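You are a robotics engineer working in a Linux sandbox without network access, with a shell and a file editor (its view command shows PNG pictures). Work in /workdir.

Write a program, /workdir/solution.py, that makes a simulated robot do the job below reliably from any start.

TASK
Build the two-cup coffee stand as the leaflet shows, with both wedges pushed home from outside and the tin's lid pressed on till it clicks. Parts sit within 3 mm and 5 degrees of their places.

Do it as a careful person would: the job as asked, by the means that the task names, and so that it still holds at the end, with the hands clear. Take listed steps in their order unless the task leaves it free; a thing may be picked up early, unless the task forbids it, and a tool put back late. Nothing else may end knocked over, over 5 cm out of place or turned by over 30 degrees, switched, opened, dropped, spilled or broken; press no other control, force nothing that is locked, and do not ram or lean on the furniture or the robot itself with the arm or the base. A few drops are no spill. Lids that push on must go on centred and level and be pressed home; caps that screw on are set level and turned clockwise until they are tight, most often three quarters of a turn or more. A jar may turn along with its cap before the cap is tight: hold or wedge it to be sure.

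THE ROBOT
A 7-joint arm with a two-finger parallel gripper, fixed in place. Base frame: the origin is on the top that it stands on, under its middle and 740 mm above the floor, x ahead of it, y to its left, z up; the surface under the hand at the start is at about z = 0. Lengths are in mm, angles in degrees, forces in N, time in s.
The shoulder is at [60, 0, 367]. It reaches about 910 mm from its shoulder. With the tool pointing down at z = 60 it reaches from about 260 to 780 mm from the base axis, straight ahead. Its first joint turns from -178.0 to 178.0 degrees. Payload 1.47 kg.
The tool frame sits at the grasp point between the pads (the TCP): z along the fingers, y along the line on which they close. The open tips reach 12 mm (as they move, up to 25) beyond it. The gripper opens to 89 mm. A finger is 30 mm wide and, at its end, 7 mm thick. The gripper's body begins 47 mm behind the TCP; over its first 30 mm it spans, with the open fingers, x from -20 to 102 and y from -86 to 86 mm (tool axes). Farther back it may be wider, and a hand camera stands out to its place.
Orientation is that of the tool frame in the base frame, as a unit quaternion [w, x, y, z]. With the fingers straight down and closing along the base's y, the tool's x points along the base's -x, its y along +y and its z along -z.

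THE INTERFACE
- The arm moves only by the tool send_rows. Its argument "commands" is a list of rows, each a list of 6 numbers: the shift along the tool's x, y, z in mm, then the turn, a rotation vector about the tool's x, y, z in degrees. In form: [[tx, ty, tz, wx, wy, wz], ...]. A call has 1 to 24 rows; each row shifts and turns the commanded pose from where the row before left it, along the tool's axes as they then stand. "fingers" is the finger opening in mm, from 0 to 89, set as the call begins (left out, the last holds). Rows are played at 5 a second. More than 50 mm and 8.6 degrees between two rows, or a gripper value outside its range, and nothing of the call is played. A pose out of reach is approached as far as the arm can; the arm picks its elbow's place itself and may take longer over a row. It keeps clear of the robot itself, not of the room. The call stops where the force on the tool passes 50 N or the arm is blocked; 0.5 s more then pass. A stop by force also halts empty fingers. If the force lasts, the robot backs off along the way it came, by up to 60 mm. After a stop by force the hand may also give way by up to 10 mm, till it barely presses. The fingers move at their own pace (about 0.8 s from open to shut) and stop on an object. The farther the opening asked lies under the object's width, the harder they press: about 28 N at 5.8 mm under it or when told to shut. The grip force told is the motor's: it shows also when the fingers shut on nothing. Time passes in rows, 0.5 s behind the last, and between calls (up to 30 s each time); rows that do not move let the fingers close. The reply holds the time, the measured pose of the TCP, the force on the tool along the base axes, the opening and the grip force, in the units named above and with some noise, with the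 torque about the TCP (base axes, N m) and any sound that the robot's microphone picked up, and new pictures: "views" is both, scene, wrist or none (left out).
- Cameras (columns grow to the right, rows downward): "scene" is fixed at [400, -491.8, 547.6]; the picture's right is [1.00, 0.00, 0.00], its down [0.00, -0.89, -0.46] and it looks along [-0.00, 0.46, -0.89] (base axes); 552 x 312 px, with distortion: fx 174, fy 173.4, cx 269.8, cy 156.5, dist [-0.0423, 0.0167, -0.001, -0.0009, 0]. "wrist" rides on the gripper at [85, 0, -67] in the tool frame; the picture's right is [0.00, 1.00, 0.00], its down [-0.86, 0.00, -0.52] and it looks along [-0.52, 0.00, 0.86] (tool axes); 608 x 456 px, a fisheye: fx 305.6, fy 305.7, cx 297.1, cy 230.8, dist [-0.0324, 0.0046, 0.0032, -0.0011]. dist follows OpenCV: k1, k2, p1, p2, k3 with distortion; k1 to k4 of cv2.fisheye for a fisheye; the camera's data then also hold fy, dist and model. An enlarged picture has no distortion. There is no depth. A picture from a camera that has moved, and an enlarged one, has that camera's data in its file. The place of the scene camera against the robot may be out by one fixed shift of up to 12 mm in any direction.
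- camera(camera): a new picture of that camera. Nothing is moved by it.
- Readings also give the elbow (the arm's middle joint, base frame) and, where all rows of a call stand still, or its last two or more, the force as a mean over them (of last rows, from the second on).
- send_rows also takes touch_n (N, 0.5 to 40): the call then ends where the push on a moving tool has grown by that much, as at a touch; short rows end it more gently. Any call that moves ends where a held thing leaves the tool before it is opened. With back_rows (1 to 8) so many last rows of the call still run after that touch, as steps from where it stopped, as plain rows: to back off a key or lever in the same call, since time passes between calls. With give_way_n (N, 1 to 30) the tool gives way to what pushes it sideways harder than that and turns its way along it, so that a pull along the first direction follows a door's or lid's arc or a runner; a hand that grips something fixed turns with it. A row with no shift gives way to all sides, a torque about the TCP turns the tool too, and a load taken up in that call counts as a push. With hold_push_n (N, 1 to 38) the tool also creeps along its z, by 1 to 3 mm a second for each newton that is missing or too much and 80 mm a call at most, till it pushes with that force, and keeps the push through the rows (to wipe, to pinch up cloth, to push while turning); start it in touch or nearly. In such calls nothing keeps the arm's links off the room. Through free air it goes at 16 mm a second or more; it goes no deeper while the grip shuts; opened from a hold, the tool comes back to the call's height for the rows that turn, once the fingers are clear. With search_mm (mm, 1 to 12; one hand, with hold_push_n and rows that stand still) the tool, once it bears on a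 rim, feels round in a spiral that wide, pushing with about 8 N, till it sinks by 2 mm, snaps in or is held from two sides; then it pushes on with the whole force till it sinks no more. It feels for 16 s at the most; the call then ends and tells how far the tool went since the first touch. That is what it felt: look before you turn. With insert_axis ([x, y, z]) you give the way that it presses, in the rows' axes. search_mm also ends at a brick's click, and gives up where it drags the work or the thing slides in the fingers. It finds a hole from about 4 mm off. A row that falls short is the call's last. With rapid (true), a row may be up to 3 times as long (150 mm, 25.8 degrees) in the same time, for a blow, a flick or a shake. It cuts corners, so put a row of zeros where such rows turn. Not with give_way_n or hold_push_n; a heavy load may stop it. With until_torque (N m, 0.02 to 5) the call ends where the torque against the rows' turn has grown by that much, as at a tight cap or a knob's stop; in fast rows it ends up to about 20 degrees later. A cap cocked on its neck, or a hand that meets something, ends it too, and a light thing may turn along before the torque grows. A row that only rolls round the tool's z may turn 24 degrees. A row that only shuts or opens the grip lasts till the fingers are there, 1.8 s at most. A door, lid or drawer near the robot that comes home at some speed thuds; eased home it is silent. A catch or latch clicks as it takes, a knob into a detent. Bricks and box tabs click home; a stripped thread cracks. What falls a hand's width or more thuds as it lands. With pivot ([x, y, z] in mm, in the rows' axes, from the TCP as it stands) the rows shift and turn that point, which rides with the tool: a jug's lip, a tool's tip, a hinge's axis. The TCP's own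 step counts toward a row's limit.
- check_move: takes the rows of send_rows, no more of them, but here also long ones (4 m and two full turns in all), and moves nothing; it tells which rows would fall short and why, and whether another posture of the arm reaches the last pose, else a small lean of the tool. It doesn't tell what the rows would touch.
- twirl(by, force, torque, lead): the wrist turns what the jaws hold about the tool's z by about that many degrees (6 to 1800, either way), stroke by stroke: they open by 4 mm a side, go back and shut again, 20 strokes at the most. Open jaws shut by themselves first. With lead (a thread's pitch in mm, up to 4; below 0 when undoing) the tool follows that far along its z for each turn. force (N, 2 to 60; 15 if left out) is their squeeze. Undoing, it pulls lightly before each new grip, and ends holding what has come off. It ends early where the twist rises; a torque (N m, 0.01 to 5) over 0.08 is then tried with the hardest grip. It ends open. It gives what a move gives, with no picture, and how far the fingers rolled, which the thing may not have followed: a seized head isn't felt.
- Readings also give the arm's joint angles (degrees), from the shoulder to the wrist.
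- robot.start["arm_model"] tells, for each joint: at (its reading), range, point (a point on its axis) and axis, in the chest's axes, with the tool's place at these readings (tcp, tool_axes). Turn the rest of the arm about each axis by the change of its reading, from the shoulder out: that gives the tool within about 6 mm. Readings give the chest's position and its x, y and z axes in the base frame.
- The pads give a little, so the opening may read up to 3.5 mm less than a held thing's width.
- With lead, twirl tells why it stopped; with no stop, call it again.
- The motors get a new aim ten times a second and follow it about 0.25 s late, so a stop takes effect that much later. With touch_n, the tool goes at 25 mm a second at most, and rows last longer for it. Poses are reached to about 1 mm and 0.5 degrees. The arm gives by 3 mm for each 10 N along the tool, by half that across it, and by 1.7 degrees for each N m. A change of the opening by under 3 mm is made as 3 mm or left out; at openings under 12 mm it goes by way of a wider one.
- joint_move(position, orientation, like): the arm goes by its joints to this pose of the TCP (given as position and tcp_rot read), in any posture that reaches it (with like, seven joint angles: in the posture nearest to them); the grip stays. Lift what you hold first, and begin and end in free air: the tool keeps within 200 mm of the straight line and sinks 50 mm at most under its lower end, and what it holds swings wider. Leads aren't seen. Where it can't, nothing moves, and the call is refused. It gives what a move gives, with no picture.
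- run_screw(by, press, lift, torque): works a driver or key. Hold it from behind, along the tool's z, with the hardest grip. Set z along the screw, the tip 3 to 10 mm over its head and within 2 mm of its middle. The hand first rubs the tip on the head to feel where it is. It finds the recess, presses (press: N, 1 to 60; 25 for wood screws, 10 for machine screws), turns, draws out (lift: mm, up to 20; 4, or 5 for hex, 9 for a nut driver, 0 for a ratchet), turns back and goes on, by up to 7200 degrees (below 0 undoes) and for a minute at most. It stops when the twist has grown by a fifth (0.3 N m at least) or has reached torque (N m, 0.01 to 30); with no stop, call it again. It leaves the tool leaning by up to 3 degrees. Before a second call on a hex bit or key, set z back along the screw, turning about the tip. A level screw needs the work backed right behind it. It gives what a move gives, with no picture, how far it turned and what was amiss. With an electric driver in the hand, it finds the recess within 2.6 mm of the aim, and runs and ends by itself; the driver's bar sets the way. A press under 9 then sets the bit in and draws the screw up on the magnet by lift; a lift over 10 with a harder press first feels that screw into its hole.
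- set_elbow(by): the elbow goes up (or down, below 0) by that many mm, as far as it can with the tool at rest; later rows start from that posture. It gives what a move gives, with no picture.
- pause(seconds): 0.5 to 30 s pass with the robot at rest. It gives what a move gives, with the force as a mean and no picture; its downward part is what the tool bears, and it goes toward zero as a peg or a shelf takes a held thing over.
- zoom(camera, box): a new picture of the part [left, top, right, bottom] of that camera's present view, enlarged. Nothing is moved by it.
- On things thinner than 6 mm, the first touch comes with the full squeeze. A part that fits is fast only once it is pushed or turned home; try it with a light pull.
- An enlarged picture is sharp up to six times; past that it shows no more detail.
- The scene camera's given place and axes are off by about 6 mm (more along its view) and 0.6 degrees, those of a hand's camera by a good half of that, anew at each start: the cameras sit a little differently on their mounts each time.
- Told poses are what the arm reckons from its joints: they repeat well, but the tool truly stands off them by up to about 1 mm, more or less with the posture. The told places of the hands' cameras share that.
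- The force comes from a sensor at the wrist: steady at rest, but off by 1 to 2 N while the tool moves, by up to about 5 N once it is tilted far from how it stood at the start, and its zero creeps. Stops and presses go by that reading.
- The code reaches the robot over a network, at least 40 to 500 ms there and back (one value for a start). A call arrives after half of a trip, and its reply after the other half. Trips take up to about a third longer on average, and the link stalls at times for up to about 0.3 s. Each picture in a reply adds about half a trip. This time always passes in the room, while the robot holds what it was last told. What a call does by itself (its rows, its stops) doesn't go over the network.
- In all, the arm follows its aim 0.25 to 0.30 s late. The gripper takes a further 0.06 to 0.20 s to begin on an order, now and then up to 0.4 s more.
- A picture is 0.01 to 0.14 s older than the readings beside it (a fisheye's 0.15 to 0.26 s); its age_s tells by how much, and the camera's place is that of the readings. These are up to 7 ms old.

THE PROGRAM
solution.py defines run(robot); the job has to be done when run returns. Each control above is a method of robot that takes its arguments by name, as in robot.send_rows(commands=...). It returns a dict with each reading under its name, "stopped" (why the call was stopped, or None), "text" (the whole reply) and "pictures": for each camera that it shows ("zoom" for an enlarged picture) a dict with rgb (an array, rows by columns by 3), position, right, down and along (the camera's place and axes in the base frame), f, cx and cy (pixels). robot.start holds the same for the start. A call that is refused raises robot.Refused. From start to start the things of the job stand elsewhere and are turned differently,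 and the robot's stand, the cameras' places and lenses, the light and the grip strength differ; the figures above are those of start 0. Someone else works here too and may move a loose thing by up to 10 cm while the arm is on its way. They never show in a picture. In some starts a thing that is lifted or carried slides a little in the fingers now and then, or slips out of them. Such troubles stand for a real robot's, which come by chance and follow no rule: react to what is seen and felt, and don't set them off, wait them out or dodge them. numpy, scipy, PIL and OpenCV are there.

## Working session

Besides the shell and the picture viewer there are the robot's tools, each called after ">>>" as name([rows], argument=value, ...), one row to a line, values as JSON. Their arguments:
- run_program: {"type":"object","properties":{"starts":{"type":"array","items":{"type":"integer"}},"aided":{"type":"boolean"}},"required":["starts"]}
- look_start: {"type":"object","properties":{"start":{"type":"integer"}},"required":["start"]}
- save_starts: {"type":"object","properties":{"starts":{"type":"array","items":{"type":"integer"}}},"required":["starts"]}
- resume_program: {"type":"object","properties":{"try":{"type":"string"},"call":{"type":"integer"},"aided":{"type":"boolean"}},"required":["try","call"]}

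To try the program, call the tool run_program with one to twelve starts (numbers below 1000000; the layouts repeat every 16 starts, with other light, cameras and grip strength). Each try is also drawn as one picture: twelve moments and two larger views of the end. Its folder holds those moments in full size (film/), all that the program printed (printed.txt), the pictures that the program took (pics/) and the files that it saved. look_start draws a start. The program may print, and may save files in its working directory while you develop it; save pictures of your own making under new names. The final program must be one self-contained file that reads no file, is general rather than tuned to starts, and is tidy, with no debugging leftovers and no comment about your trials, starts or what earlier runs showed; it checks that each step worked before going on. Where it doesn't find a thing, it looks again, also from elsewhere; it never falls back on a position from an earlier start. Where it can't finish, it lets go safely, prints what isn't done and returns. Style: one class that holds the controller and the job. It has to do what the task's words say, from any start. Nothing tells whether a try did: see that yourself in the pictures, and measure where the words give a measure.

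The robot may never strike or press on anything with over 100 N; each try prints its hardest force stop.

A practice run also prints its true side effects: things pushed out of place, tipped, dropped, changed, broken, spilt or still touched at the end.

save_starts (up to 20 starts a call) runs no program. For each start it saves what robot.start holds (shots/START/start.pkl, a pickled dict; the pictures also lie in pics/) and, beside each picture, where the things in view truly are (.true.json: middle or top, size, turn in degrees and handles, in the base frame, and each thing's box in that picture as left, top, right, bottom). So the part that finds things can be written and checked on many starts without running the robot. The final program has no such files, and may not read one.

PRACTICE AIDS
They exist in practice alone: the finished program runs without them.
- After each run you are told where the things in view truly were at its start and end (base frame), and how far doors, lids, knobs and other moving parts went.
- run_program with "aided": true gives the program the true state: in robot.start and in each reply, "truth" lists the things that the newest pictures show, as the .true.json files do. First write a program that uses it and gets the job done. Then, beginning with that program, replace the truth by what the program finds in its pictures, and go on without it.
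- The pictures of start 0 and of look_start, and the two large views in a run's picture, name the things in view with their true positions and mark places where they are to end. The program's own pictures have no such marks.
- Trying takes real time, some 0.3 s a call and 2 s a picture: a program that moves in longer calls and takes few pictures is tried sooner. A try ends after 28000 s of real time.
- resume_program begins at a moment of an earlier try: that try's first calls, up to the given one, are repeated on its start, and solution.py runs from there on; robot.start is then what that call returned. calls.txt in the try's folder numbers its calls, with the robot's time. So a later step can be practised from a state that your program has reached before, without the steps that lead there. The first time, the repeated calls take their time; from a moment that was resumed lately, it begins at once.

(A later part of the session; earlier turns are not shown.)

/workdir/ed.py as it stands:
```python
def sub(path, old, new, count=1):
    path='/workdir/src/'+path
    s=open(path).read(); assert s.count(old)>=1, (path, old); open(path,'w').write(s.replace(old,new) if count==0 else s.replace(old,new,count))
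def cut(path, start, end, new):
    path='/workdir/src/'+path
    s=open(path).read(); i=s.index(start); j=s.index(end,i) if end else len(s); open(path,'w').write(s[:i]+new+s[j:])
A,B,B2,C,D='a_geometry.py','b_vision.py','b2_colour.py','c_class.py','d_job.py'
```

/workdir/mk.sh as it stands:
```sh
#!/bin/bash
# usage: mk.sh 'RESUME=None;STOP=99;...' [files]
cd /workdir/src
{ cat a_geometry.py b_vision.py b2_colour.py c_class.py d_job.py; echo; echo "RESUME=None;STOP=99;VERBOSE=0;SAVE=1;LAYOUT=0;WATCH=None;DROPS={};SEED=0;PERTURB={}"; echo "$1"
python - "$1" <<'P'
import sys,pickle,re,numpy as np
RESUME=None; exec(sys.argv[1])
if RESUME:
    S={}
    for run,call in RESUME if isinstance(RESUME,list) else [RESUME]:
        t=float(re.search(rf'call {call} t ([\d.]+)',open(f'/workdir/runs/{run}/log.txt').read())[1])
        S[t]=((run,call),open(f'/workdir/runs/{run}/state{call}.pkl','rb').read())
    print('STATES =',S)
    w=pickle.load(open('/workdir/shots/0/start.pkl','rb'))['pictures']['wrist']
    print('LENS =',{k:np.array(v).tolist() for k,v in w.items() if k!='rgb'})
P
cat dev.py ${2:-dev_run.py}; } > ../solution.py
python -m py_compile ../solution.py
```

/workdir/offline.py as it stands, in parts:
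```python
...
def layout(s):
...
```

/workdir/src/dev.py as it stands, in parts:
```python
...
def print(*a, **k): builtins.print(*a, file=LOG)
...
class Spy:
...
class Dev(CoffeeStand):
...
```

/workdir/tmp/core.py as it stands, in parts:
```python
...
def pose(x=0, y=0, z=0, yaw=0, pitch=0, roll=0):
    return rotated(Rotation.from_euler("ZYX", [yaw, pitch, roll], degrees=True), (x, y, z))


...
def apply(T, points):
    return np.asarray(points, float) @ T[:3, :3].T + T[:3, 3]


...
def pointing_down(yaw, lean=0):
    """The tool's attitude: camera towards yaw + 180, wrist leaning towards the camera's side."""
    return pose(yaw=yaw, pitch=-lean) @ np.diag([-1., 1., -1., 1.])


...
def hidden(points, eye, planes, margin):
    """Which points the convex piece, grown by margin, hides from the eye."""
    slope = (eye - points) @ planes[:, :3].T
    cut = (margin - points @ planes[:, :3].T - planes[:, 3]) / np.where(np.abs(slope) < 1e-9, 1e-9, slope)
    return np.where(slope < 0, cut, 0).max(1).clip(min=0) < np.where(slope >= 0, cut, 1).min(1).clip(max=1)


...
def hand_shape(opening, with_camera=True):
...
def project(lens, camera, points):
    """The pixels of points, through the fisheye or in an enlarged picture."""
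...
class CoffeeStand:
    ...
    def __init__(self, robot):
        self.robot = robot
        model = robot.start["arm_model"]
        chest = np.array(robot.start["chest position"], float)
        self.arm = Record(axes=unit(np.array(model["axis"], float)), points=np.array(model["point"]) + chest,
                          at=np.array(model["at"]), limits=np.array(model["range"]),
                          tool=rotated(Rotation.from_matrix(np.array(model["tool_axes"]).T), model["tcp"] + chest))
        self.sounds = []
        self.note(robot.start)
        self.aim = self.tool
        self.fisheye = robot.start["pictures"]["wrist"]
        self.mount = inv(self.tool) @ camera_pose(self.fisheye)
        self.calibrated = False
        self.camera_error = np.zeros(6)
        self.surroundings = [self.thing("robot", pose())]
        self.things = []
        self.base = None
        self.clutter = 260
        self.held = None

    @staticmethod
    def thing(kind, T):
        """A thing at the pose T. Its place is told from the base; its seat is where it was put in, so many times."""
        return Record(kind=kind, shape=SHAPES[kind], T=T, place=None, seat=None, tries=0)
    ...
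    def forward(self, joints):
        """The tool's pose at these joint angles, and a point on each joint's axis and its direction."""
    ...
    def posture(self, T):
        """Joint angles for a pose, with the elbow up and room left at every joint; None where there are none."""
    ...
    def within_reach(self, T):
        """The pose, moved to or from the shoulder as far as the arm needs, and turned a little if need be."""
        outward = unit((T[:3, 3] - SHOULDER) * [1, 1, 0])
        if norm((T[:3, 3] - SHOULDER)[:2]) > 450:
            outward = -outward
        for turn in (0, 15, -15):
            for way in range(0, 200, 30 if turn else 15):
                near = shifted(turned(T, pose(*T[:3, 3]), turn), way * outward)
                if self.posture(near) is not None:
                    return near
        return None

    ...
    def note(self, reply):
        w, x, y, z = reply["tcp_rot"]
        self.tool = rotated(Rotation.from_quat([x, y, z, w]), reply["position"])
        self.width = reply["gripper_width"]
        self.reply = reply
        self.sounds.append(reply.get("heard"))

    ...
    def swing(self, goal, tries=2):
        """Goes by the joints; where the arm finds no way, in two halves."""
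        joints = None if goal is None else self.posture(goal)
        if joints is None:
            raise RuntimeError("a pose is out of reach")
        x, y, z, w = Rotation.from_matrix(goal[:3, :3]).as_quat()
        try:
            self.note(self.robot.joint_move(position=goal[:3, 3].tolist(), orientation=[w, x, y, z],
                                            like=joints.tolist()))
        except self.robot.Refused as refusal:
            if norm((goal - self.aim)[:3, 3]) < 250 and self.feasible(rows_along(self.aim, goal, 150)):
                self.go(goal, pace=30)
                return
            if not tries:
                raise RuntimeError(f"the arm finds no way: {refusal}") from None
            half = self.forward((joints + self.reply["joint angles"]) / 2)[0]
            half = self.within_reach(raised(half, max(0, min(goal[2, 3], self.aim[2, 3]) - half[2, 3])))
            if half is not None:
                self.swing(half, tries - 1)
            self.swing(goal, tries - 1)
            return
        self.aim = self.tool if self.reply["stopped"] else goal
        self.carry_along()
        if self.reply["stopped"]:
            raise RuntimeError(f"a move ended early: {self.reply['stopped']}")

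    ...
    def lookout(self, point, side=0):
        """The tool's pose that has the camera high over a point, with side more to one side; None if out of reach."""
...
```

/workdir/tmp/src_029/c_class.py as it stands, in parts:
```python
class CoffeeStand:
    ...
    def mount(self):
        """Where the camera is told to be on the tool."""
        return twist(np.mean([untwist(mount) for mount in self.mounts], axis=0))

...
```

```bash
cd /workdir && cat runs/065_start71/log.txt | tr -s ' ' | sed 's/\. / /g'
```

```text
(158, -212) 0 [ 176 -253 286 -65 3 180.] [-65 -34 -0 154 -0 63 -0.] 215 308 ok [-65 -34 -0 154 0 63 -0.] 
(158, -212) 40 [ 186 -227 285 -25 0 180.] [-61 -42 -0 159 0 63 -36.] 183 293 ok [-59 -42 -2 159 -1 63 -35.] 
(158, -212) -40 [ 149 -242 285 -105 0 -180.] [-70 -42 -0 159 0 63 35.] 182 284 REFUSED it found no way there; nothing moved [-59 -42 -2 159 -1 63 -35.] would fall short: row 4, 5 (row 4: the arm would meet the robot's body; short by 4.0 mm and 7.0 degrees; another posture of the arm reaches the last pose)
(158, -212) 70 [ 190 -211 285 5 0 180.] [-58 -45 -0 161 0 64 -63.] 171 283 REFUSED it found no way there; nothing moved [-59 -42 -2 159 -1 63 -35.] would fall short: row 2, 3, 4 (row 2: the arm would meet the robot's body; short by 4.0 mm and 8.0 degrees; another posture of the arm reaches the last pose)
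(158, -212) -70 [ 135 -234 285 -135 0 -180.] [-72 -46 -0 161 0 65 63.] 169 270 REFUSED it found no way there; nothing moved [-59 -42 -2 159 -1 63 -35.] would fall short: row 2, 3, 4, 6 (row 2: the arm would meet the robot's body; short by 3.0 mm and 6.0 degrees; another posture of the arm reaches the last pose)
(158, -212) 100 [ 185 -195 285 35 0 180.] [-57 -50 -0 163 0 67 -92.] 155 269 REFUSED it found no way there; nothing moved [-59 -42 -2 159 -1 63 -35.] would fall short: row 2, 3, 4, 5, 6, 7, 8 (row 2: the arm would meet the robot's body; short by 4.0 mm and 8.0 degrees; another posture of the arm reaches the last pose)
(158, -212) -100 [ 127 -219 285 -165 0 -180.] [-73 -51 -0 163 0 67 92.] 153 253 REFUSED it found no way there; nothing moved [-59 -42 -2 159 -1 63 -35.] would fall short: row 2, 3, 4, 5, 6, 7, 8 (row 2: the arm would meet the robot's body; short by 3.0 mm and 7.0 degrees; another posture of the arm reaches the last pose)
(158, -212) 150 [ 169 -194 285 85 0 180.] [ -61 -52 -0 164 0 68 -145.] 146 257 REFUSED it found no way there; nothing moved [-59 -42 -2 159 -1 63 -35.] would fall short: row 2, 3, 4, 5, 6, 7, 8, 9, 10, 11, 13 (row 2: the arm would meet the robot's body; short by 3.0 mm and 8.0 degrees; another posture of the arm reaches the last pose)
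(158, -212) -150 [ 143 -221 285 145 0 180.] [-69 -48 -0 162 0 66 146.] 160 263 REFUSED it found no way there; nothing moved [-59 -42 -2 159 -1 63 -35.] would fall short: row 3, 4, 5, 6, 7, 8, 9, 10, 11, 12, 13, 14, 15, 16, 17, 18, 19, 21 (row 3: the arm would meet the robot's body; short by 2.0 mm and 8.0 degrees; another posture of the arm reaches the last pose)
(85, -186) 0 [ 92 -246 287 -82 7 180.] [-83 -38 -0 155 -0 69 -0.] 202 262 REFUSED it found no way there; nothing moved [-59 -42 -2 159 -1 63 -35.] would fall short: row 2, 3 (row 2: the arm would meet the robot's body; short by 5.0 mm and 3.0 degrees; another posture of the arm reaches the last pose)
(85, -186) 40 [ 111 -223 285 -42 0 180.] [-77 -51 -0 163 0 67 -35.] 153 249 REFUSED it found no way there; nothing moved [-59 -42 -2 159 -1 63 -35.] would fall short: row 1, 2, 3 (row 1: the arm would meet the robot's body; short by 25.0 mm and 6.0 degrees; another posture of the arm reaches the last pose)
(85, -186) -40 [ 67 -227 285 -122 0 -180.] [-88 -51 -0 164 0 67 34.] 151 237 REFUSED it found no way there; nothing moved [-59 -42 -2 159 -1 63 -35.] would fall short: row 1, 2, 3, 4, 7 (row 1: the arm would meet the robot's body; short by 9.0 mm and 7.0 degrees; another posture of the arm reaches the last pose)
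(85, -186) 70 [ 124 -223 285 -12 0 180.] [-74 -50 -0 163 0 67 -62.] 156 255 REFUSED it found no way there; nothing moved [-59 -42 -2 159 -1 63 -35.] would fall short: row 1, 2 (row 1: the arm would meet the robot's body; short by 31.0 mm and 6.0 degrees; another posture of the arm reaches the last pose)
(85, -186) -70 [ 56 -230 285 -152 0 -180.] [-91 -50 -0 163 0 67 61.] 154 236 ok [-90 -50 -1 163 -1 67 62.] 
(85, -186) 100 [ 129 -220 285 18 0 180.] [-73 -50 -0 163 0 67 -90.] 155 255 REFUSED it found no way there; nothing moved [-90 -50 -1 163 -1 67 62.] every row is in reach
(85, -186) -100 [ 52 -228 285 178 0 180.] [-92 -51 -0 163 0 67 90.] 153 234 ok [-92 -51 -0 164 -0 67 91.] 
(85, -186) 150 [ 112 -215 285 68 0 180.] [ -76 -53 -0 164 0 68 -144.] 146 243 REFUSED it found no way there; nothing moved [-92 -51 -0 164 -0 67 91.] every row is in reach
(85, -186) -150 [ 70 -235 285 128 0 -180.] [-88 -49 -0 163 0 66 145.] 159 245 REFUSED it found no way there; nothing moved [-92 -51 -0 164 -0 67 91.] every row is in reach
(200, -100) 0 [ 252 -139 287 -36 8 180.] [-36 -39 -0 156 -0 71 -0.] 197 288 ok [-36 -39 0 156 0 71 -0.] 
(200, -100) 40 [ 258 -114 285 4 0 180.] [-30 -51 -0 163 0 67 -34.] 152 282 REFUSED it found no way there; nothing moved [-36 -39 0 156 0 71 -0.] every row is in reach
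(200, -100) -40 [ 229 -151 285 -76 0 180.] [-42 -51 -0 164 0 68 34.] 151 274 REFUSED it found no way there; nothing moved [-36 -39 0 156 0 71 -0.] every row is in reach
(200, -100) 70 [ 267 -103 285 34 0 180.] [-26 -50 -0 163 0 67 -61.] 155 286 REFUSED it found no way there; nothing moved [-36 -39 0 156 0 71 -0.] every row is in reach
(200, -100) -70 [ 222 -162 285 -106 0 -180.] [-45 -50 -0 163 0 67 61.] 153 275 REFUSED it found no way there; nothing moved [-36 -39 0 156 0 71 -0.] every row is in reach
(200, -100) 100 [269 -97 285 64 0 180.] [-25 -50 -0 163 0 67 -89.] 155 286 REFUSED it found no way there; nothing moved [-36 -39 0 156 0 71 -0.] every row is in reach
(200, -100) -100 [ 218 -165 285 -136 0 180.] [-46 -51 -0 163 0 67 89.] 152 273 REFUSED it found no way there; nothing moved [-36 -39 0 156 0 71 -0.] every row is in reach
(200, -100) 150 [ 254 -107 285 114 0 180.] [ -29 -53 -0 164 0 68 -143.] 145 275 REFUSED it found no way there; nothing moved [-36 -39 0 156 0 71 -0.] every row is in reach
(200, -100) -150 [ 236 -155 285 174 0 180.] [-41 -49 -0 163 0 66 144.] 159 282 REFUSED it found no way there; nothing moved [-36 -39 0 156 0 71 -0.] every row is in reach
(120, -280) 0 [ 124 -306 286 -78 -1 180.] [-78 -30 -0 152 0 57 -0.] 231 330 ok [-76 -30 -2 152 -1 57 1.] 
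(120, -280) 40 [ 144 -300 285 -38 0 180.] [-74 -29 -0 151 0 58 -36.] 236 333 ok [-76 -29 2 151 1 58 -37.] 
(120, -280) -40 [ 104 -308 285 -118 0 -180.] [-82 -29 -0 151 0 58 36.] 235 325 ok [-82 -29 0 151 0 58 36.] 
(120, -280) 70 [ 151 -286 285 -8 0 180.] [-72 -32 -0 153 0 59 -64.] 224 323 ok [-70 -32 -2 153 -2 59 -63.] 
(120, -280) -70 [ 92 -296 285 -148 0 -180.] [-84 -32 -0 153 0 59 64.] 222 310 ok [-83 -32 -1 153 -0 59 64.] 
(120, -280) 100 [ 150 -269 285 22 0 180.] [-72 -36 -0 155 0 60 -94.] 208 308 ok [-72 -36 1 156 0 60 -94.] 
(120, -280) -100 [ 88 -280 285 -178 0 -180.] [-84 -36 -0 156 0 60 94.] 205 294 ok [-84 -36 -0 156 0 60 94.] 
(120, -280) 150 [ 131 -250 285 72 0 180.] [ -74 -42 -0 159 0 63 -146.] 184 282 REFUSED it found no way there; nothing moved [-84 -36 -0 156 0 60 94.] every row is in reach
(120, -280) -150 [ 100 -256 285 132 0 180.] [-81 -42 -0 159 0 63 147.] 183 274 REFUSED it found no way there; nothing moved [-84 -36 -0 156 0 60 94.] every row is in reach
(210, 80) 0 [269 110 287 28 8 180.] [ 28 -39 -0 156 -0 72 -0.] 196 290 ok [ 27 -39 1 156 0 72 -1.] 
(210, 80) 40 [248 126 285 68 0 180.] [ 34 -51 -0 164 0 68 -34.] 150 278 ok [ 34 -51 0 164 0 68 -34.] 
(210, 80) -40 [269 83 285 -12 0 180.] [ 22 -52 -0 164 0 68 34.] 149 281 ok [ 21 -52 1 164 1 68 33.] 
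(210, 80) 70 [243 139 285 98 0 180.] [ 37 -50 -0 163 0 67 -61.] 153 279 ok [ 38 -50 -0 163 -0 67 -61.] 
(210, 80) -70 [276 72 285 -42 0 180.] [ 19 -51 -0 164 0 67 60.] 151 285 ok [ 17 -51 1 164 1 67 59.] 
(210, 80) 100 [238 143 285 128 0 180.] [ 39 -51 -0 163 0 67 -89.] 153 278 ok [ 39 -51 -0 163 -0 67 -89.] 
(210, 80) -100 [276 67 285 -72 0 180.] [ 17 -51 0 164 0 68 89.] 150 284 ok [ 17 -51 0 164 0 68 89.] 
(210, 80) 150 [252 134 285 178 0 180.] [ 35 -49 0 163 0 66 -143.] 158 285 ok [ 36 -49 -1 163 -1 66 -142.] 
(210, 80) -150 [ 276 88 285 -122 0 -180.] [ 22 -49 0 163 0 67 144.] 157 289 ok [ 21 -50 1 163 1 66 143.] 
(60, -260) 0 [ 59 -295 286 -90 1 -180.] [-90 -32 -0 153 -0 60 -0.] 223 301 ok [-88 -32 -2 153 -1 60 1.] 
(60, -260) 40 [ 80 -285 285 -50 0 180.] [-86 -35 -0 155 0 60 -36.] 210 296 ok [-84 -35 -2 155 -2 60 -35.] 
(60, -260) -40 [ 39 -284 285 -130 0 -180.] [-94 -35 -0 155 0 60 36.] 208 286 ok [-94 -35 -0 156 0 60 35.] 
(60, -260) 70 [ 89 -272 285 -20 0 180.] [-84 -38 -0 157 0 61 -64.] 198 286 REFUSED it found no way there; nothing moved [-94 -35 -0 156 0 60 35.] every row is in reach
(60, -260) -70 [ 30 -270 285 -160 0 -180.] [-96 -39 -0 157 0 61 64.] 195 271 ok [-95 -39 -1 157 -1 62 65.] 
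(60, -260) 100 [ 91 -256 285 10 0 180.] [-83 -42 -0 159 0 63 -93.] 182 272 REFUSED it found no way there; nothing moved [-95 -39 -1 157 -1 62 65.] every row is in reach
(60, -260) -100 [ 29 -253 285 170 0 180.] [-97 -43 -0 160 0 63 93.] 179 255 ok [-98 -43 1 160 0 63 92.] 
(60, -260) 150 [ 77 -233 285 60 0 180.] [ -86 -49 -0 163 0 66 -146.] 158 245 REFUSED it found no way there; nothing moved [-98 -43 1 160 0 63 92.] every row is in reach
(60, -260) -150 [ 45 -232 285 120 0 180.] [-94 -49 -0 163 0 67 146.] 156 236 ok [-94 -49 0 163 0 67 146.] 
```

```bash
cd /workdir && cat > src/dev_x6.py <<'E'


def run(robot):
    d = Dev(Spy(robot))
    np.set_printoptions(precision=0)
    def go(b, r, z):
        T = pose(60, 0, 0, b) @ pose(r, 0, z) @ pointing_down(180)
        q = d.posture(T)
        if q is None: return None, None
        x, y, zz, w = Rotation.from_matrix(T[:3, :3]).as_quat()
        try:
            d.note(robot.joint_move(position=T[:3, 3].tolist(), orientation=[w, x, y, zz], like=q.tolist())); return True, q
        except robot.Refused as e: return False, q
    for z, step in ((285, 6), (420, 12)):
        for b in range(-114, 40, step):
            last = None
            for r in (250, *range(220, 140, -7)):
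                ok, q = go(b, r, z)
                if not ok: break
                last = (r, q, np.array(d.reply["joint angles"]), np.array(d.reply["elbow"]), d.forward(q)[1][3])
            print(z, b, "last ok", *(last or ()), "| refused" if ok is False else "| end", r, "" if q is None else d.forward(q)[1][3])
            go(b, 250, z)
E
./mk.sh 'SAVE=0' dev_x6.py
```

```text
(no output)
```

>>> run_program(starts=[71], aided=true)

```text
start 71: the program ran to its end; ended at 52 s after 78 calls; force stops 0; side effects: none; picture: runs/066_start71/film.png
truly, at the start (base frame, mm): drip dish middle [317.0, -505.0, 8.0], turned -87.0 degrees; enamel cup middle [171.0, -470.0, 29.0], turned -78.0 degrees; stand upright middle [440.0, 195.0, 116.0], turned -90.0 degrees; locking wedge middle [158.0, -212.0, 12.0], turned -89.0 degrees; brass collar middle [226.0, -627.0, 11.0], turned -115.0 degrees; flannel coffee sock middle [433.0, -542.0, 72.0], turned -90.0 degrees; drip dish middle [322.0, -629.0, 8.0], turned -82.0 degrees; enamel cup middle [122.0, -613.0, 29.0], turned -84.0 degrees; stand upright middle [440.0, 130.0, 116.0], turned -90.0 degrees; locking wedge middle [188.0, -171.0, 12.0], turned 90.0 degrees; brass collar middle [309.0, -738.0, 11.0], turned -63.0 degrees; flannel coffee sock middle [433.0, -628.0, 72.0], turned -90.0 degrees; name rail middle [375.0, 95.0, 36.0], turned -90.0 degrees; stand top board middle [220.0, 80.0, 7.0], turned -107.0 degrees; painted crest middle [445.0, 55.0, 42.0], turned -90.0 degrees; wooden coffee scoop middle [448.0, -17.0, 62.0], turned -90.0 degrees
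truly, at the end (base frame, mm): drip dish middle [317.0, -505.0, 8.0], turned -87.0 degrees; enamel cup middle [171.0, -470.0, 29.0], turned -78.0 degrees; stand upright middle [440.0, 195.0, 116.0], turned -90.0 degrees; locking wedge middle [158.0, -212.0, 12.0], turned -89.0 degrees; brass collar middle [226.0, -627.0, 11.0], turned -115.0 degrees; flannel coffee sock middle [433.0, -542.0, 72.0], turned -90.0 degrees; drip dish middle [322.0, -629.0, 8.0], turned -82.0 degrees; enamel cup middle [122.0, -613.0, 29.0], turned -84.0 degrees; stand upright middle [440.0, 130.0, 116.0], turned -90.0 degrees; locking wedge middle [188.0, -171.0, 12.0], turned 90.0 degrees; brass collar middle [309.0, -738.0, 11.0], turned -63.0 degrees; flannel coffee sock middle [433.0, -628.0, 72.0], turned -90.0 degrees; name rail middle [375.0, 95.0, 36.0], turned -90.0 degrees; stand top board middle [220.0, 80.0, 7.0], turned -107.0 degrees; painted crest middle [445.0, 55.0, 42.0], turned -90.0 degrees; wooden coffee scoop middle [448.0, -17.0, 62.0], turned -90.0 degrees
```

```bash
cd /workdir && cat runs/066_start71/log.txt | tr -s ' ' | sed 's/\. / /g'
```

```text
285 -114 last ok 250 [-114 -44 -0 161 0 64 -0.] [-112 -44 -2 161 -2 64 1.] [120 157 613.] [128 153 613.] | end 220 
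285 -108 last ok 250 [-108 -44 -0 161 0 64 -0.] [-106 -44 -2 161 -2 64 2.] [104 162 613.] [112 159 613.] | end 220 
285 -102 last ok 250 [-102 -44 -0 161 0 64 -0.] [-102 -44 -0 161 -0 64 0.] [ 93 164 613.] [ 95 164 613.] | end 220 
285 -96 last ok 250 [-96 -44 -0 161 0 64 -0.] [-96 -45 -0 161 -0 64 0.] [ 76 167 613.] [ 78 167 613.] | end 220 
285 -90 last ok 250 [-90 -44 -0 161 0 64 -0.] [-91 -44 1 161 1 64 -1.] [ 65 168 613.] [ 60 168 613.] | end 220 
285 -84 last ok | refused 250 [ 43 167 613.]
285 -78 last ok | refused 250 [ 25 164 613.]
285 -72 last ok | refused 250 [ 8 160 613.]
285 -66 last ok | refused 250 [ -8 153 613.]
285 -60 last ok | refused 250 [-24 145 613.]
285 -54 last ok | refused 250 [-38 136 613.]
285 -48 last ok | refused 250 [-52 125 613.]
285 -42 last ok | refused 250 [-64 112 613.]
285 -36 last ok | refused 250 [-76 99 613.]
285 -30 last ok | refused 250 [-85 84 613.]
285 -24 last ok 250 [-24 -44 -0 161 0 64 -0.] [-24 -44 -0 160 -0 64 0.] [-93 67 614.] [-93 68 613.] | end 220 
285 -18 last ok 250 [-18 -44 -0 161 0 64 -0.] [-18 -44 -0 160 -0 64 1.] [-99 50 613.] [-99 52 613.] | end 220 
285 -12 last ok 250 [-12 -44 -0 161 0 64 -0.] [-12 -44 0 161 -0 64 0.] [-104 35 613.] [-104 35 613.] | end 220 
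285 -6 last ok 250 [ -6 -44 -0 161 0 64 -0.] [ -6 -44 -0 160 -0 64 0.] [-106 17 613.] [-107 18 613.] | end 220 
285 0 last ok 250 [ -0 -44 -0 161 0 64 -0.] [ 0 -44 0 161 -0 64 -0.] [-108 -0 613.] [-108 0 613.] | end 220 
285 6 last ok 250 [ 6 -44 -0 161 0 64 -0.] [ 6 -44 0 161 -0 64 -0.] [-107 -17 613.] [-107 -17 613.] | end 220 
285 12 last ok 250 [ 12 -44 -0 161 0 64 -0.] [ 12 -44 0 160 0 64 -0.] [-104 -34 613.] [-104 -35 613.] | end 220 
285 18 last ok 250 [ 18 -44 -0 161 0 64 -0.] [ 18 -44 1 160 0 64 -0.] [-100 -50 613.] [-99 -52 613.] | end 220 
285 24 last ok 250 [ 24 -44 -0 161 0 64 -0.] [ 24 -44 1 161 0 64 0.] [-94 -67 613.] [-93 -68 613.] | end 220 
285 30 last ok 250 [ 30 -44 -0 161 0 64 -0.] [ 29 -44 1 161 0 64 0.] [-87 -82 613.] [-85 -84 613.] | end 220 
285 36 last ok 250 [ 36 -44 -0 161 0 64 -0.] [ 35 -44 1 160 1 64 -0.] [-78 -96 613.] [-76 -99 613.] | end 220 
420 -114 last ok 250 [-114 -46 -0 139 0 87 -0.] [-111 -46 -2 139 -2 86 2.] [120 162 609.] [130 157 610.] | end 220 
420 -102 last ok 250 [-102 -46 -0 139 0 87 -0.] [-102 -46 -0 139 -0 87 0.] [ 95 169 609.] [ 96 169 610.] | end 220 
420 -90 last ok 250 [-90 -46 -0 139 0 87 -0.] [-90 -46 0 139 0 87 0.] [ 61 173 609.] [ 60 172 610.] | end 220 
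420 -78 last ok | refused 250 [ 24 169 610.]
420 -66 last ok | refused 250 [-10 158 610.]
420 -54 last ok | refused 250 [-41 140 610.]
420 -42 last ok | refused 250 [-68 116 610.]
420 -30 last ok | refused 250 [-89 86 610.]
420 -18 last ok 250 [-18 -46 -0 139 0 87 -0.] [-17 -46 -0 139 -0 86 0.] [-106 51 609.] [-104 53 610.] | end 220 
420 -6 last ok 250 [ -6 -46 -0 139 0 87 -0.] [ -6 -46 0 139 -0 87 0.] [-112 18 609.] [-111 18 610.] | end 220 
420 6 last ok 250 [ 6 -46 -0 139 0 87 -0.] [ 6 -46 0 139 0 87 -0.] [-112 -17 609.] [-112 -18 610.] | end 220 
420 18 last ok 250 [ 18 -46 -0 139 0 87 -0.] [ 18 -46 0 139 0 86 0.] [-105 -51 610.] [-104 -53 610.] | end 220 
420 30 last ok 250 [ 30 -46 -0 139 0 87 -0.] [ 30 -46 0 139 0 86 0.] [-90 -86 610.] [-89 -86 610.] | end 220 
```

```bash
cd /workdir && python - <<'E'
from ed import *
sub(C,'''        """The pose, moved to or from the shoulder as far as the arm needs, and turned a little if need be."""
''','''        """The pose, moved to or from the shoulder as far as the arm needs, and turned a little if need be.

        It keeps the elbow from leaning back towards the robot's post, and stays off points the arm found no way to.
        """
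''')
sub(C,'''                if self.posture(near) is not None:
                    return near
''','''                joints = self.posture(near)
                if (joints is not None and (joints[1] > -35 or not -92 < joints[0] < -20)
                        and all(norm(near[:3, 3] - point) > 25 for point in self.no_way)):
                    return near
''')
sub(C,'''        self.held = None

    @staticmethod
    def thing''','''        self.held = None
        self.no_way = []

    @staticmethod
    def thing''')
sub(C,'''            if not tries:
                raise''','''            if not tries:
                self.no_way.append(goal[:3, 3])
                raise''')
E
python - <<'E'
import glob,cv2,numpy as np
F=sorted(glob.glob('runs/064_start62/pics/*.png'))
F=[f for f in F if 280<int(f.split('/')[-1][:3])<440]
ims=[]
for f in F[:32]:
    im=cv2.resize(cv2.imread(f),(220,200))
    cv2.putText(im,f.split('/')[-1][:3],(5,20),0,0.6,(0,255,255),2); ims.append(im)
while len(ims)%8: ims.append(0*ims[0])
cv2.imwrite('tmp/a.png',np.vstack([np.hstack(ims[i:i+8]) for i in range(0,len(ims),8)]))
E
cat offline.py | head -40
```

```text
import sys,time,glob,json,pickle,os
src=''.join(open(f'/workdir/src/{f}').read() for f in ('a_geometry.py','b_vision.py','b2_colour.py','c_class.py','d_job.py'))
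open('/workdir/tmp/core.py','w').write(src); sys.path.insert(0,'/workdir/tmp')
from core import *
import tools
np.set_printoptions(precision=2,suppress=True,linewidth=200)
def six(T): return np.r_[T[:3, 3], Rotation.from_matrix(T[:3, :3]).as_euler("ZYX", degrees=True)]
def layout(s):
    c=CoffeeStand(Record(start=tools.load(s))); L=100*(s==5); F={}
    for f in glob.glob(f'/workdir/shots/{s}/pics/*.true.json'):
        for t in json.load(open(f))['things']: F[(t['name'],tuple(t['centre']))]=t
    c.base=c.thing('base',pose(315,-250+L,BASE_TOP)); c.things.append(c.base)
    c.things+=[c.thing("parts rack",pose(375,95+L,12)),c.thing("sock rack",pose(460,-585+L,110))]
    c.surroundings.append(c.thing("leaflet and wall",c.things[1].T)); c.clutter=120; c.calibrated=True
    for t in F.values():
        kind=[k for k in SHAPES if t["name"].split()[-1]==k]
        if not kind or kind[0]=='base': continue
        kind=kind[0]; T=pose(*t["centre"][:2],0,t["yaw"]+(0 if kind=="wedge" else 90))@pose(*(-SHAPES[kind].middle*[1,1,0]))
        T[2,3]={"scoop":5,"upright":22.5,"rail":12,"crest":24.5,"sock":110}.get(kind,0)
        c.things.append(c.thing(kind,T))
    c.map_table(); return c
def take(c,part,out,once=False):
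    for _ in range(5):
        try:
            t=time.time(); g=c.choose_grip(part,c.others(part))
            if g is None: raise RuntimeError('no room')
            room=c.grip_room(g,part.T@g.T,c.others(part))
            if g.spin is None:
                T=(c.drag_spot if g.drags else c.free_spot)(part,g,part.T); z=lowest(part.shape,T)
                if tilt_of(part.T)>10:
                    t0=tilt_of(T)
                    if not g.drags: a,_,r=way_down(part.shape,part.T,g); T=T@inv(a)@r
                    out.append(f'<tilt {t0:.0f}>{tilt_of(T):.0f} drop {z:.0f}>')
                part.T=T; out.append(f'{part.kind}[#{g.number} l{g.lean} r{room:.0f}->{part.T[0,3]:.0f},{part.T[1,3]:.0f} {time.time()-t:.0f}s]')
                if once: return True
            else:
                if g.lean or room<8 or (g.number and part.kind not in ROUND): out.append(f'{part.kind}(#{g.number} l{g.lean} r{room:.0f})')
                part.T=c.base.T@part.place; return True
        except RuntimeError as e:
            out.append(f'!!{e} {part.T[:2,3].round()}'); break
```

View /workdir/tmp/a.png

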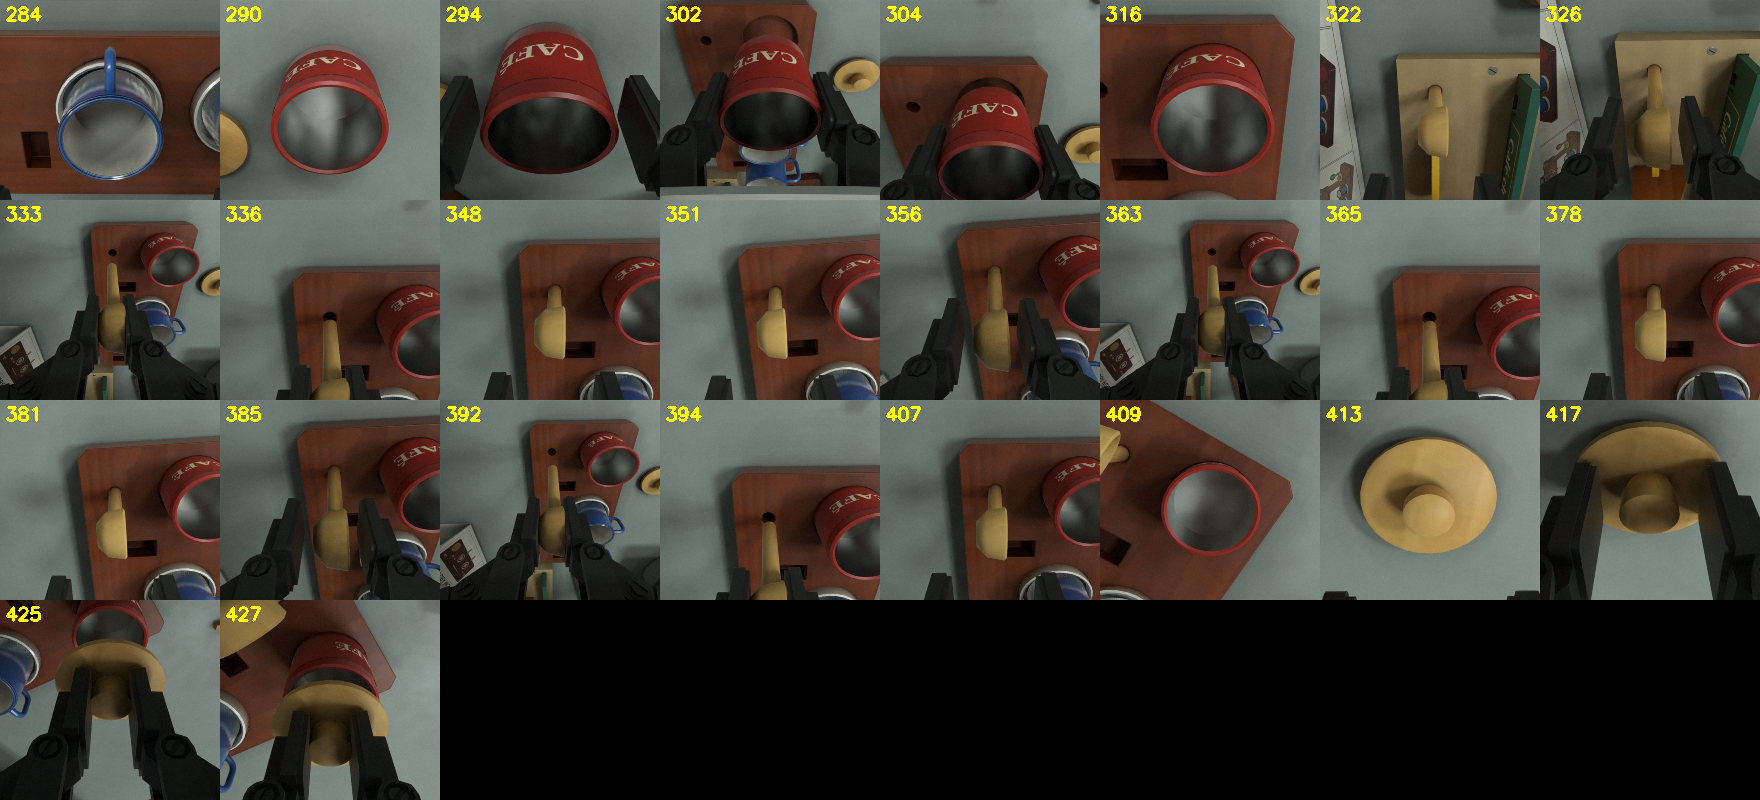

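```bash
cd /workdir && grep -n "zoom\|camera" runs/064_start62/calls.txt | awk '{print $1}' | cut -d: -f1 | tr '\n' ' ' | cut -c1-700; echo; ls runs/064_start62/pics/*.png | sed 's/.*\///;s/_.*//' | tr '\n' ' ' | cut -c1-700; cat > solution.py <<'E'
def run(robot):
    print(robot.start["text"][-330:].replace("\n", " | "))
E
```

```text
5 9 13 17 22 23 24 29 30 31 36 37 38 43 44 45 48 51 54 57 59 61 63 65 67 69 71 73 75 79 83 90 92 104 109 113 120 122 134 139 143 150 163 167 174 185 189 193 200 202 215 218 222 226 233 235 248 253 257 264 266 278 283 287 294 296 308 311 315 322 324 336 339 343 350 352 364 366 370 374 381 383 395 399 403 413 418 430 433 437 447 452 464 468 472 479 492 495 497 501 505 522 526 532 545 549 553 560 562 570 590 594 598 605 607 615 637 641 645 652 654 666 670 674 681 694 698 705 707 719 724 728 735 748 752 759 761 773 776 780 784 793 795 809 813 817 821 828 830 844 848 851 853 855 857 

000 000 006 011 016 021 027 028 029 036 037 038 044 045 046 052 053 054 058 062 066 070 072 075 077 080 082 084 087 089 092 096 101 110 112 126 132 136 144 147 160 165 170 178 192 197 204 217 221 225 233 235 249 252 257 261 268 271 284 290 294 302 304 316 322 326 333 336 348 351 356 363 365 378 381 385 392 394 407 409 413 417 425 427 440 444 448 458 464 476 479 483 494 499 512 516 520 527 541 544 546 550 554 572 576 582 596 600 604 611 614 622 642 647 651 658 660 668 691 695 699 706 709 721 725 729 736 750 754 761 763 775 780 785 792 805 809 816 818 831 834 838 842 853 855 870 875 879 883 890 892 906 911 914 916 918 920 
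```

>>> resume_program(try="064_start62", call=389)

```text
start 62: the program ran to its end; ended at 602 s after 0 calls; force stops 1, the hardest at 50 N; side effects: cf lid is still touched; picture: runs/067_start62/film.png
truly, at the start (base frame, mm): drip dish middle [206.0, -501.0, 8.0], turned -121.0 degrees; enamel cup middle [88.0, -468.0, 29.0], turned -108.0 degrees; stand upright middle [440.0, 195.0, 116.0], turned -90.0 degrees; locking wedge middle [157.0, -159.0, 12.0], turned -91.0 degrees; brass collar middle [188.0, -711.0, 11.0], turned -89.0 degrees; flannel coffee sock middle [433.0, -542.0, 72.0], turned -90.0 degrees; drip dish middle [312.0, -501.0, 8.0], turned -80.0 degrees; enamel cup middle [144.0, -608.0, 29.0], turned -91.0 degrees; stand upright middle [440.0, 130.0, 116.0], turned -90.0 degrees; locking wedge middle [199.0, -165.0, 12.0], turned 60.0 degrees; brass collar middle [337.0, -733.0, 11.0], turned -82.0 degrees; flannel coffee sock middle [433.0, -628.0, 72.0], turned -90.0 degrees; name rail middle [375.0, 95.0, 36.0], turned -90.0 degrees; stand top board middle [221.0, 117.0, 7.0], turned -79.0 degrees; painted crest middle [445.0, 55.0, 42.0], turned -90.0 degrees; wooden coffee scoop middle [448.0, -17.0, 62.0], turned -90.0 degrees
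truly, at the end (base frame, mm): drip dish middle [298.0, -261.0, 32.0], turned -122.0 degrees; enamel cup middle [286.0, -170.0, 57.0], turned -90.0 degrees; stand upright middle [440.0, 195.0, 116.0], turned -90.0 degrees; locking wedge middle [280.0, -499.0, 12.0], turned -91.0 degrees; brass collar middle [188.0, -711.0, 11.0], turned -89.0 degrees; flannel coffee sock middle [433.0, -542.0, 72.0], turned -90.0 degrees; drip dish middle [298.0, -170.0, 32.0], turned -82.0 degrees; enamel cup middle [286.0, -261.0, 57.0], turned -89.0 degrees; stand upright middle [440.0, 130.0, 116.0], turned -90.0 degrees; locking wedge middle [200.0, -480.0, 12.0], turned 60.0 degrees; brass collar middle [337.0, -733.0, 11.0], turned -82.0 degrees; flannel coffee sock middle [433.0, -628.0, 72.0], turned -90.0 degrees; name rail middle [375.0, 95.0, 36.0], turned -90.0 degrees; stand top board middle [221.0, 117.0, 7.0], turned -79.0 degrees; painted crest middle [445.0, 55.0, 42.0], turned -90.0 degrees; wooden coffee scoop middle [359.0, -376.0, 66.0], turned -90.0 degrees
 the tool's z of: [250.0, -190.0] | chest position: [0.1, 0.1, 366.7] | chest axes: [[1.0, 0.0, 0.0], [0.0, 1.0, 0.0], [0.0, 0.0, 1.0]] | heard: snap | stops so far: 1, the hardest at 50 N | stopped in row 10: the force on the tool changed by as much as was asked; the commanded pose now lies on the row's line, as far along as the tool got
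```

```bash
cd /workdir && cat > tmp/lk.py <<'E'
import sys; sys.path.insert(0,'/workdir')
from offline import *
c=layout(7)
np.set_printoptions(precision=0)
for p in [(158, -212), (85, -186), (200, -100), (120, -280), (60, -260),(170,-150),(20,-170),(180,-30),(297,-170)]:
    out=[]
    for side in (0, 40, -40, 70, -70, 100, -100, 150, -150):
        P=np.r_[p,12. if p[0]<290 else 200]; T=c.lookout(P,side)
        if T is None: out.append(f'{side}:None'); continue
        eye=apply(T,c.mount[:3,3])
        hid=any(hidden(apply(inv(T),[P]),apply(inv(T),eye),pl,0)[0] for pl in hand_shape(89,False).planes)
        out.append(f'{side}:{project(c.fisheye,T@c.mount,P).astype(int)}{"H"*hid}')
    print(p,' '.join(out))
E
python tmp/lk.py; timeout 560 python offline.py 2>&1 | cut -c1-260 | tail -40
```

```text
(158, -212) 0:[297 165] 40:[282 186] -40:[311 186] 70:[264 183] -70:[330 183] 100:[246 166] -100:[347 166] 150:[251 107] -150:[342 106]
(85, -186) 0:[297 173] 40:[263 214] -40:[330 213] 70:[234 201] -70:[359 200] 100:[210 169] -100:[334 167] 150:[225  78] -150:[368  78]
(200, -100) 0:[297 182] 40:[258 222] -40:[336 222] 70:[225 207] -70:[368 206] 100:[199 171] -100:[394 171] 150:[216  69] -150:[377  69]
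(120, -280) 0:[297 168] 40:[297 167] -40:[297 167] 70:[297 167] -70:[297 167] 100:[284 167] -100:[309 167] 150:[282 147] -150:[311 147]
(60, -260) 0:[297 167] 40:[289 177] -40:[297 167] 70:[285 173] -70:[297 167] 100:[271 166] -100:[297 167] 150:[267 127] -150:[297 167]
(170, -150) 0:[297 172] 40:[263 214] -40:[330 213] 70:[234 201] -70:[359 200] 100:[210 169] -100:[383 169] 150:[225  78] -150:[368  78]
(20, -170) 0:[297 160] 40:[283 187] -40:[310 187] 70:[264 185] -70:[329 184] 100:[246 168] -100:[347 168] 150:[257 118] -150:[336 118]
(180, -30) 0:[297 158] 40:[265 215] -40:[354 255] 70:[237 204] -70:[391 226] 100:[211 176] -100:[425 181] 150:[219  83] -150:[407  48]
(297, -170) 0:[297 178] 40:[297 178] -40:[297 178] 70:[297 178] -70:[297 178] 100:[283 177] -100:[311 177] 150:[273 145] -150:[321 145]
0 wedge[#512 l30 r3->117,-530 2s] wedge[#0 l0 r12->181,-410 0s] board[#2 l0 r25->250,150 0s] collar[#215 l-38 r19->300,-560 6s] sock(#1 l-12 r7) 12s
1 wedge[#506 l22 r16->119,-550 1s] wedge[#0 l0 r23->197,-410 2s] board[#16 l12 r5->260,140 0s] sock(#1 l-12 r7) 6s
2 wedge[#24 l38 r10->174,-411 0s] wedge[#0 l0 r17->239,-510 0s] board[#7 l6 r12->270,120 0s] collar[#157 l-12 r25->200,-600 1s] collar[#79 l-12 r25->160,-600 1s] sock(#1 l-12 r7) 8s
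3 wedge[#24 l38 r8->176,-391 0s] wedge[#0 l0 r17->215,-509 0s] board[#2 l0 r25->250,150 0s] collar[#105 l-12 r25->200,-600 1s] collar[#293 l-38 r9->300,-560 5s] sock(#1 l-12 r7) 12s
4 wedge[#24 l38 r10->282,-490 0s] wedge[#39 l0 r4->163,-410 1s] board[#2 l0 r25->270,120 0s] collar[#159 l-22 r15->260,-580 2s] collar[#157 l-12 r25->200,-600 1s] sock(#1 l-12 r7) 10s
5 wedge[#213 l30 r14->294,-392 1s] wedge[#78 l0 r13->220,-490 0s] board[#2 l0 r25->230,230 1s] sock(#2 l12 r11) 7s
6 wedge[#6 l12 r4->280,-490 1s] board[#9 l6 r22->260,140 0s] collar[#157 l-12 r9->260,-580 2s] collar[#157 l-12 r25->200,-600 1s] sock(#1 l-12 r7) 9s
7 wedge[#494 l0 r17->280,-490 0s] wedge[#0 l0 r18->120,-410 1s] board[#2 l0 r25->250,170 0s] collar[#107 l-22 r25->260,-580 2s] sock(#1 l-12 r7) 8s
8 wedge[#213 l30 r18->176,-391 1s] wedge[#0 l0 r16->238,-510 0s] collar[#287 l-12 r16->260,-580 1s] collar[#157 l-12 r25->200,-600 1s] sock(#1 l-12 r7) 8s
9 wedge[#51 l22 r10->265,-491 0s] board[#8 l6 r25->250,150 2s] collar[#159 l-22 r15->260,-580 2s] collar[#105 l-12 r25->200,-600 1s] sock(#1 l-12 r7) 9s
10 wedge[#506 l22 r11->121,-390 0s] wedge[#0 l0 r17->277,-510 0s] board[#4 l0 r16->250,150 0s] collar[#291 l-30 r15->260,-580 5s] collar[#53 l-12 r25->180,-600 1s] sock(#1 l-12 r7) 11s
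11 wedge[#12 l22 r11->132,-394 0s] wedge[#0 l0 r15->260,-510 0s] board[#4 l0 r22->260,140 0s] collar[#157 l-12 r25->260,-580 1s] sock(#1 l-12 r7) 6s
12 wedge[#512 l30 r9->124,-391 0s] wedge[#39 l0 r18->83,-510 0s] board[#2 l0 r25->250,170 0s] collar[#157 l-12 r25->200,-600 1s] sock(#1 l-12 r7) 6s
13 wedge[#512 l30 r11->190,-399 3s] board[#2 l0 r25->260,130 0s] wedge(#39 l0 r25) collar[#79 l-12 r25->200,-600 1s] sock(#1 l-12 r7) 8s
14 wedge[#24 l38 r6->180,-390 0s] wedge[#51 l22 r13->211,-505 0s] board[#2 l0 r15->250,150 0s] collar[#105 l-12 r25->180,-600 1s] collar[#159 l-22 r12->260,-580 2s] sock(#1 l-12 r7) 9s
15 wedge[#207 l22 r13->179,-390 1s] wedge[#0 l0 r15->199,-510 0s] board[#2 l0 r10->240,160 0s] collar[#157 l-12 r25->180,-600 1s] sock(#1 l-12 r7) 7s
```

```bash
cd /workdir && ./mk.sh 'SAVE=1' && df -h /workdir | tail -1
```

```text
/dev/vda        252G  6.9G   75G   9% /
```

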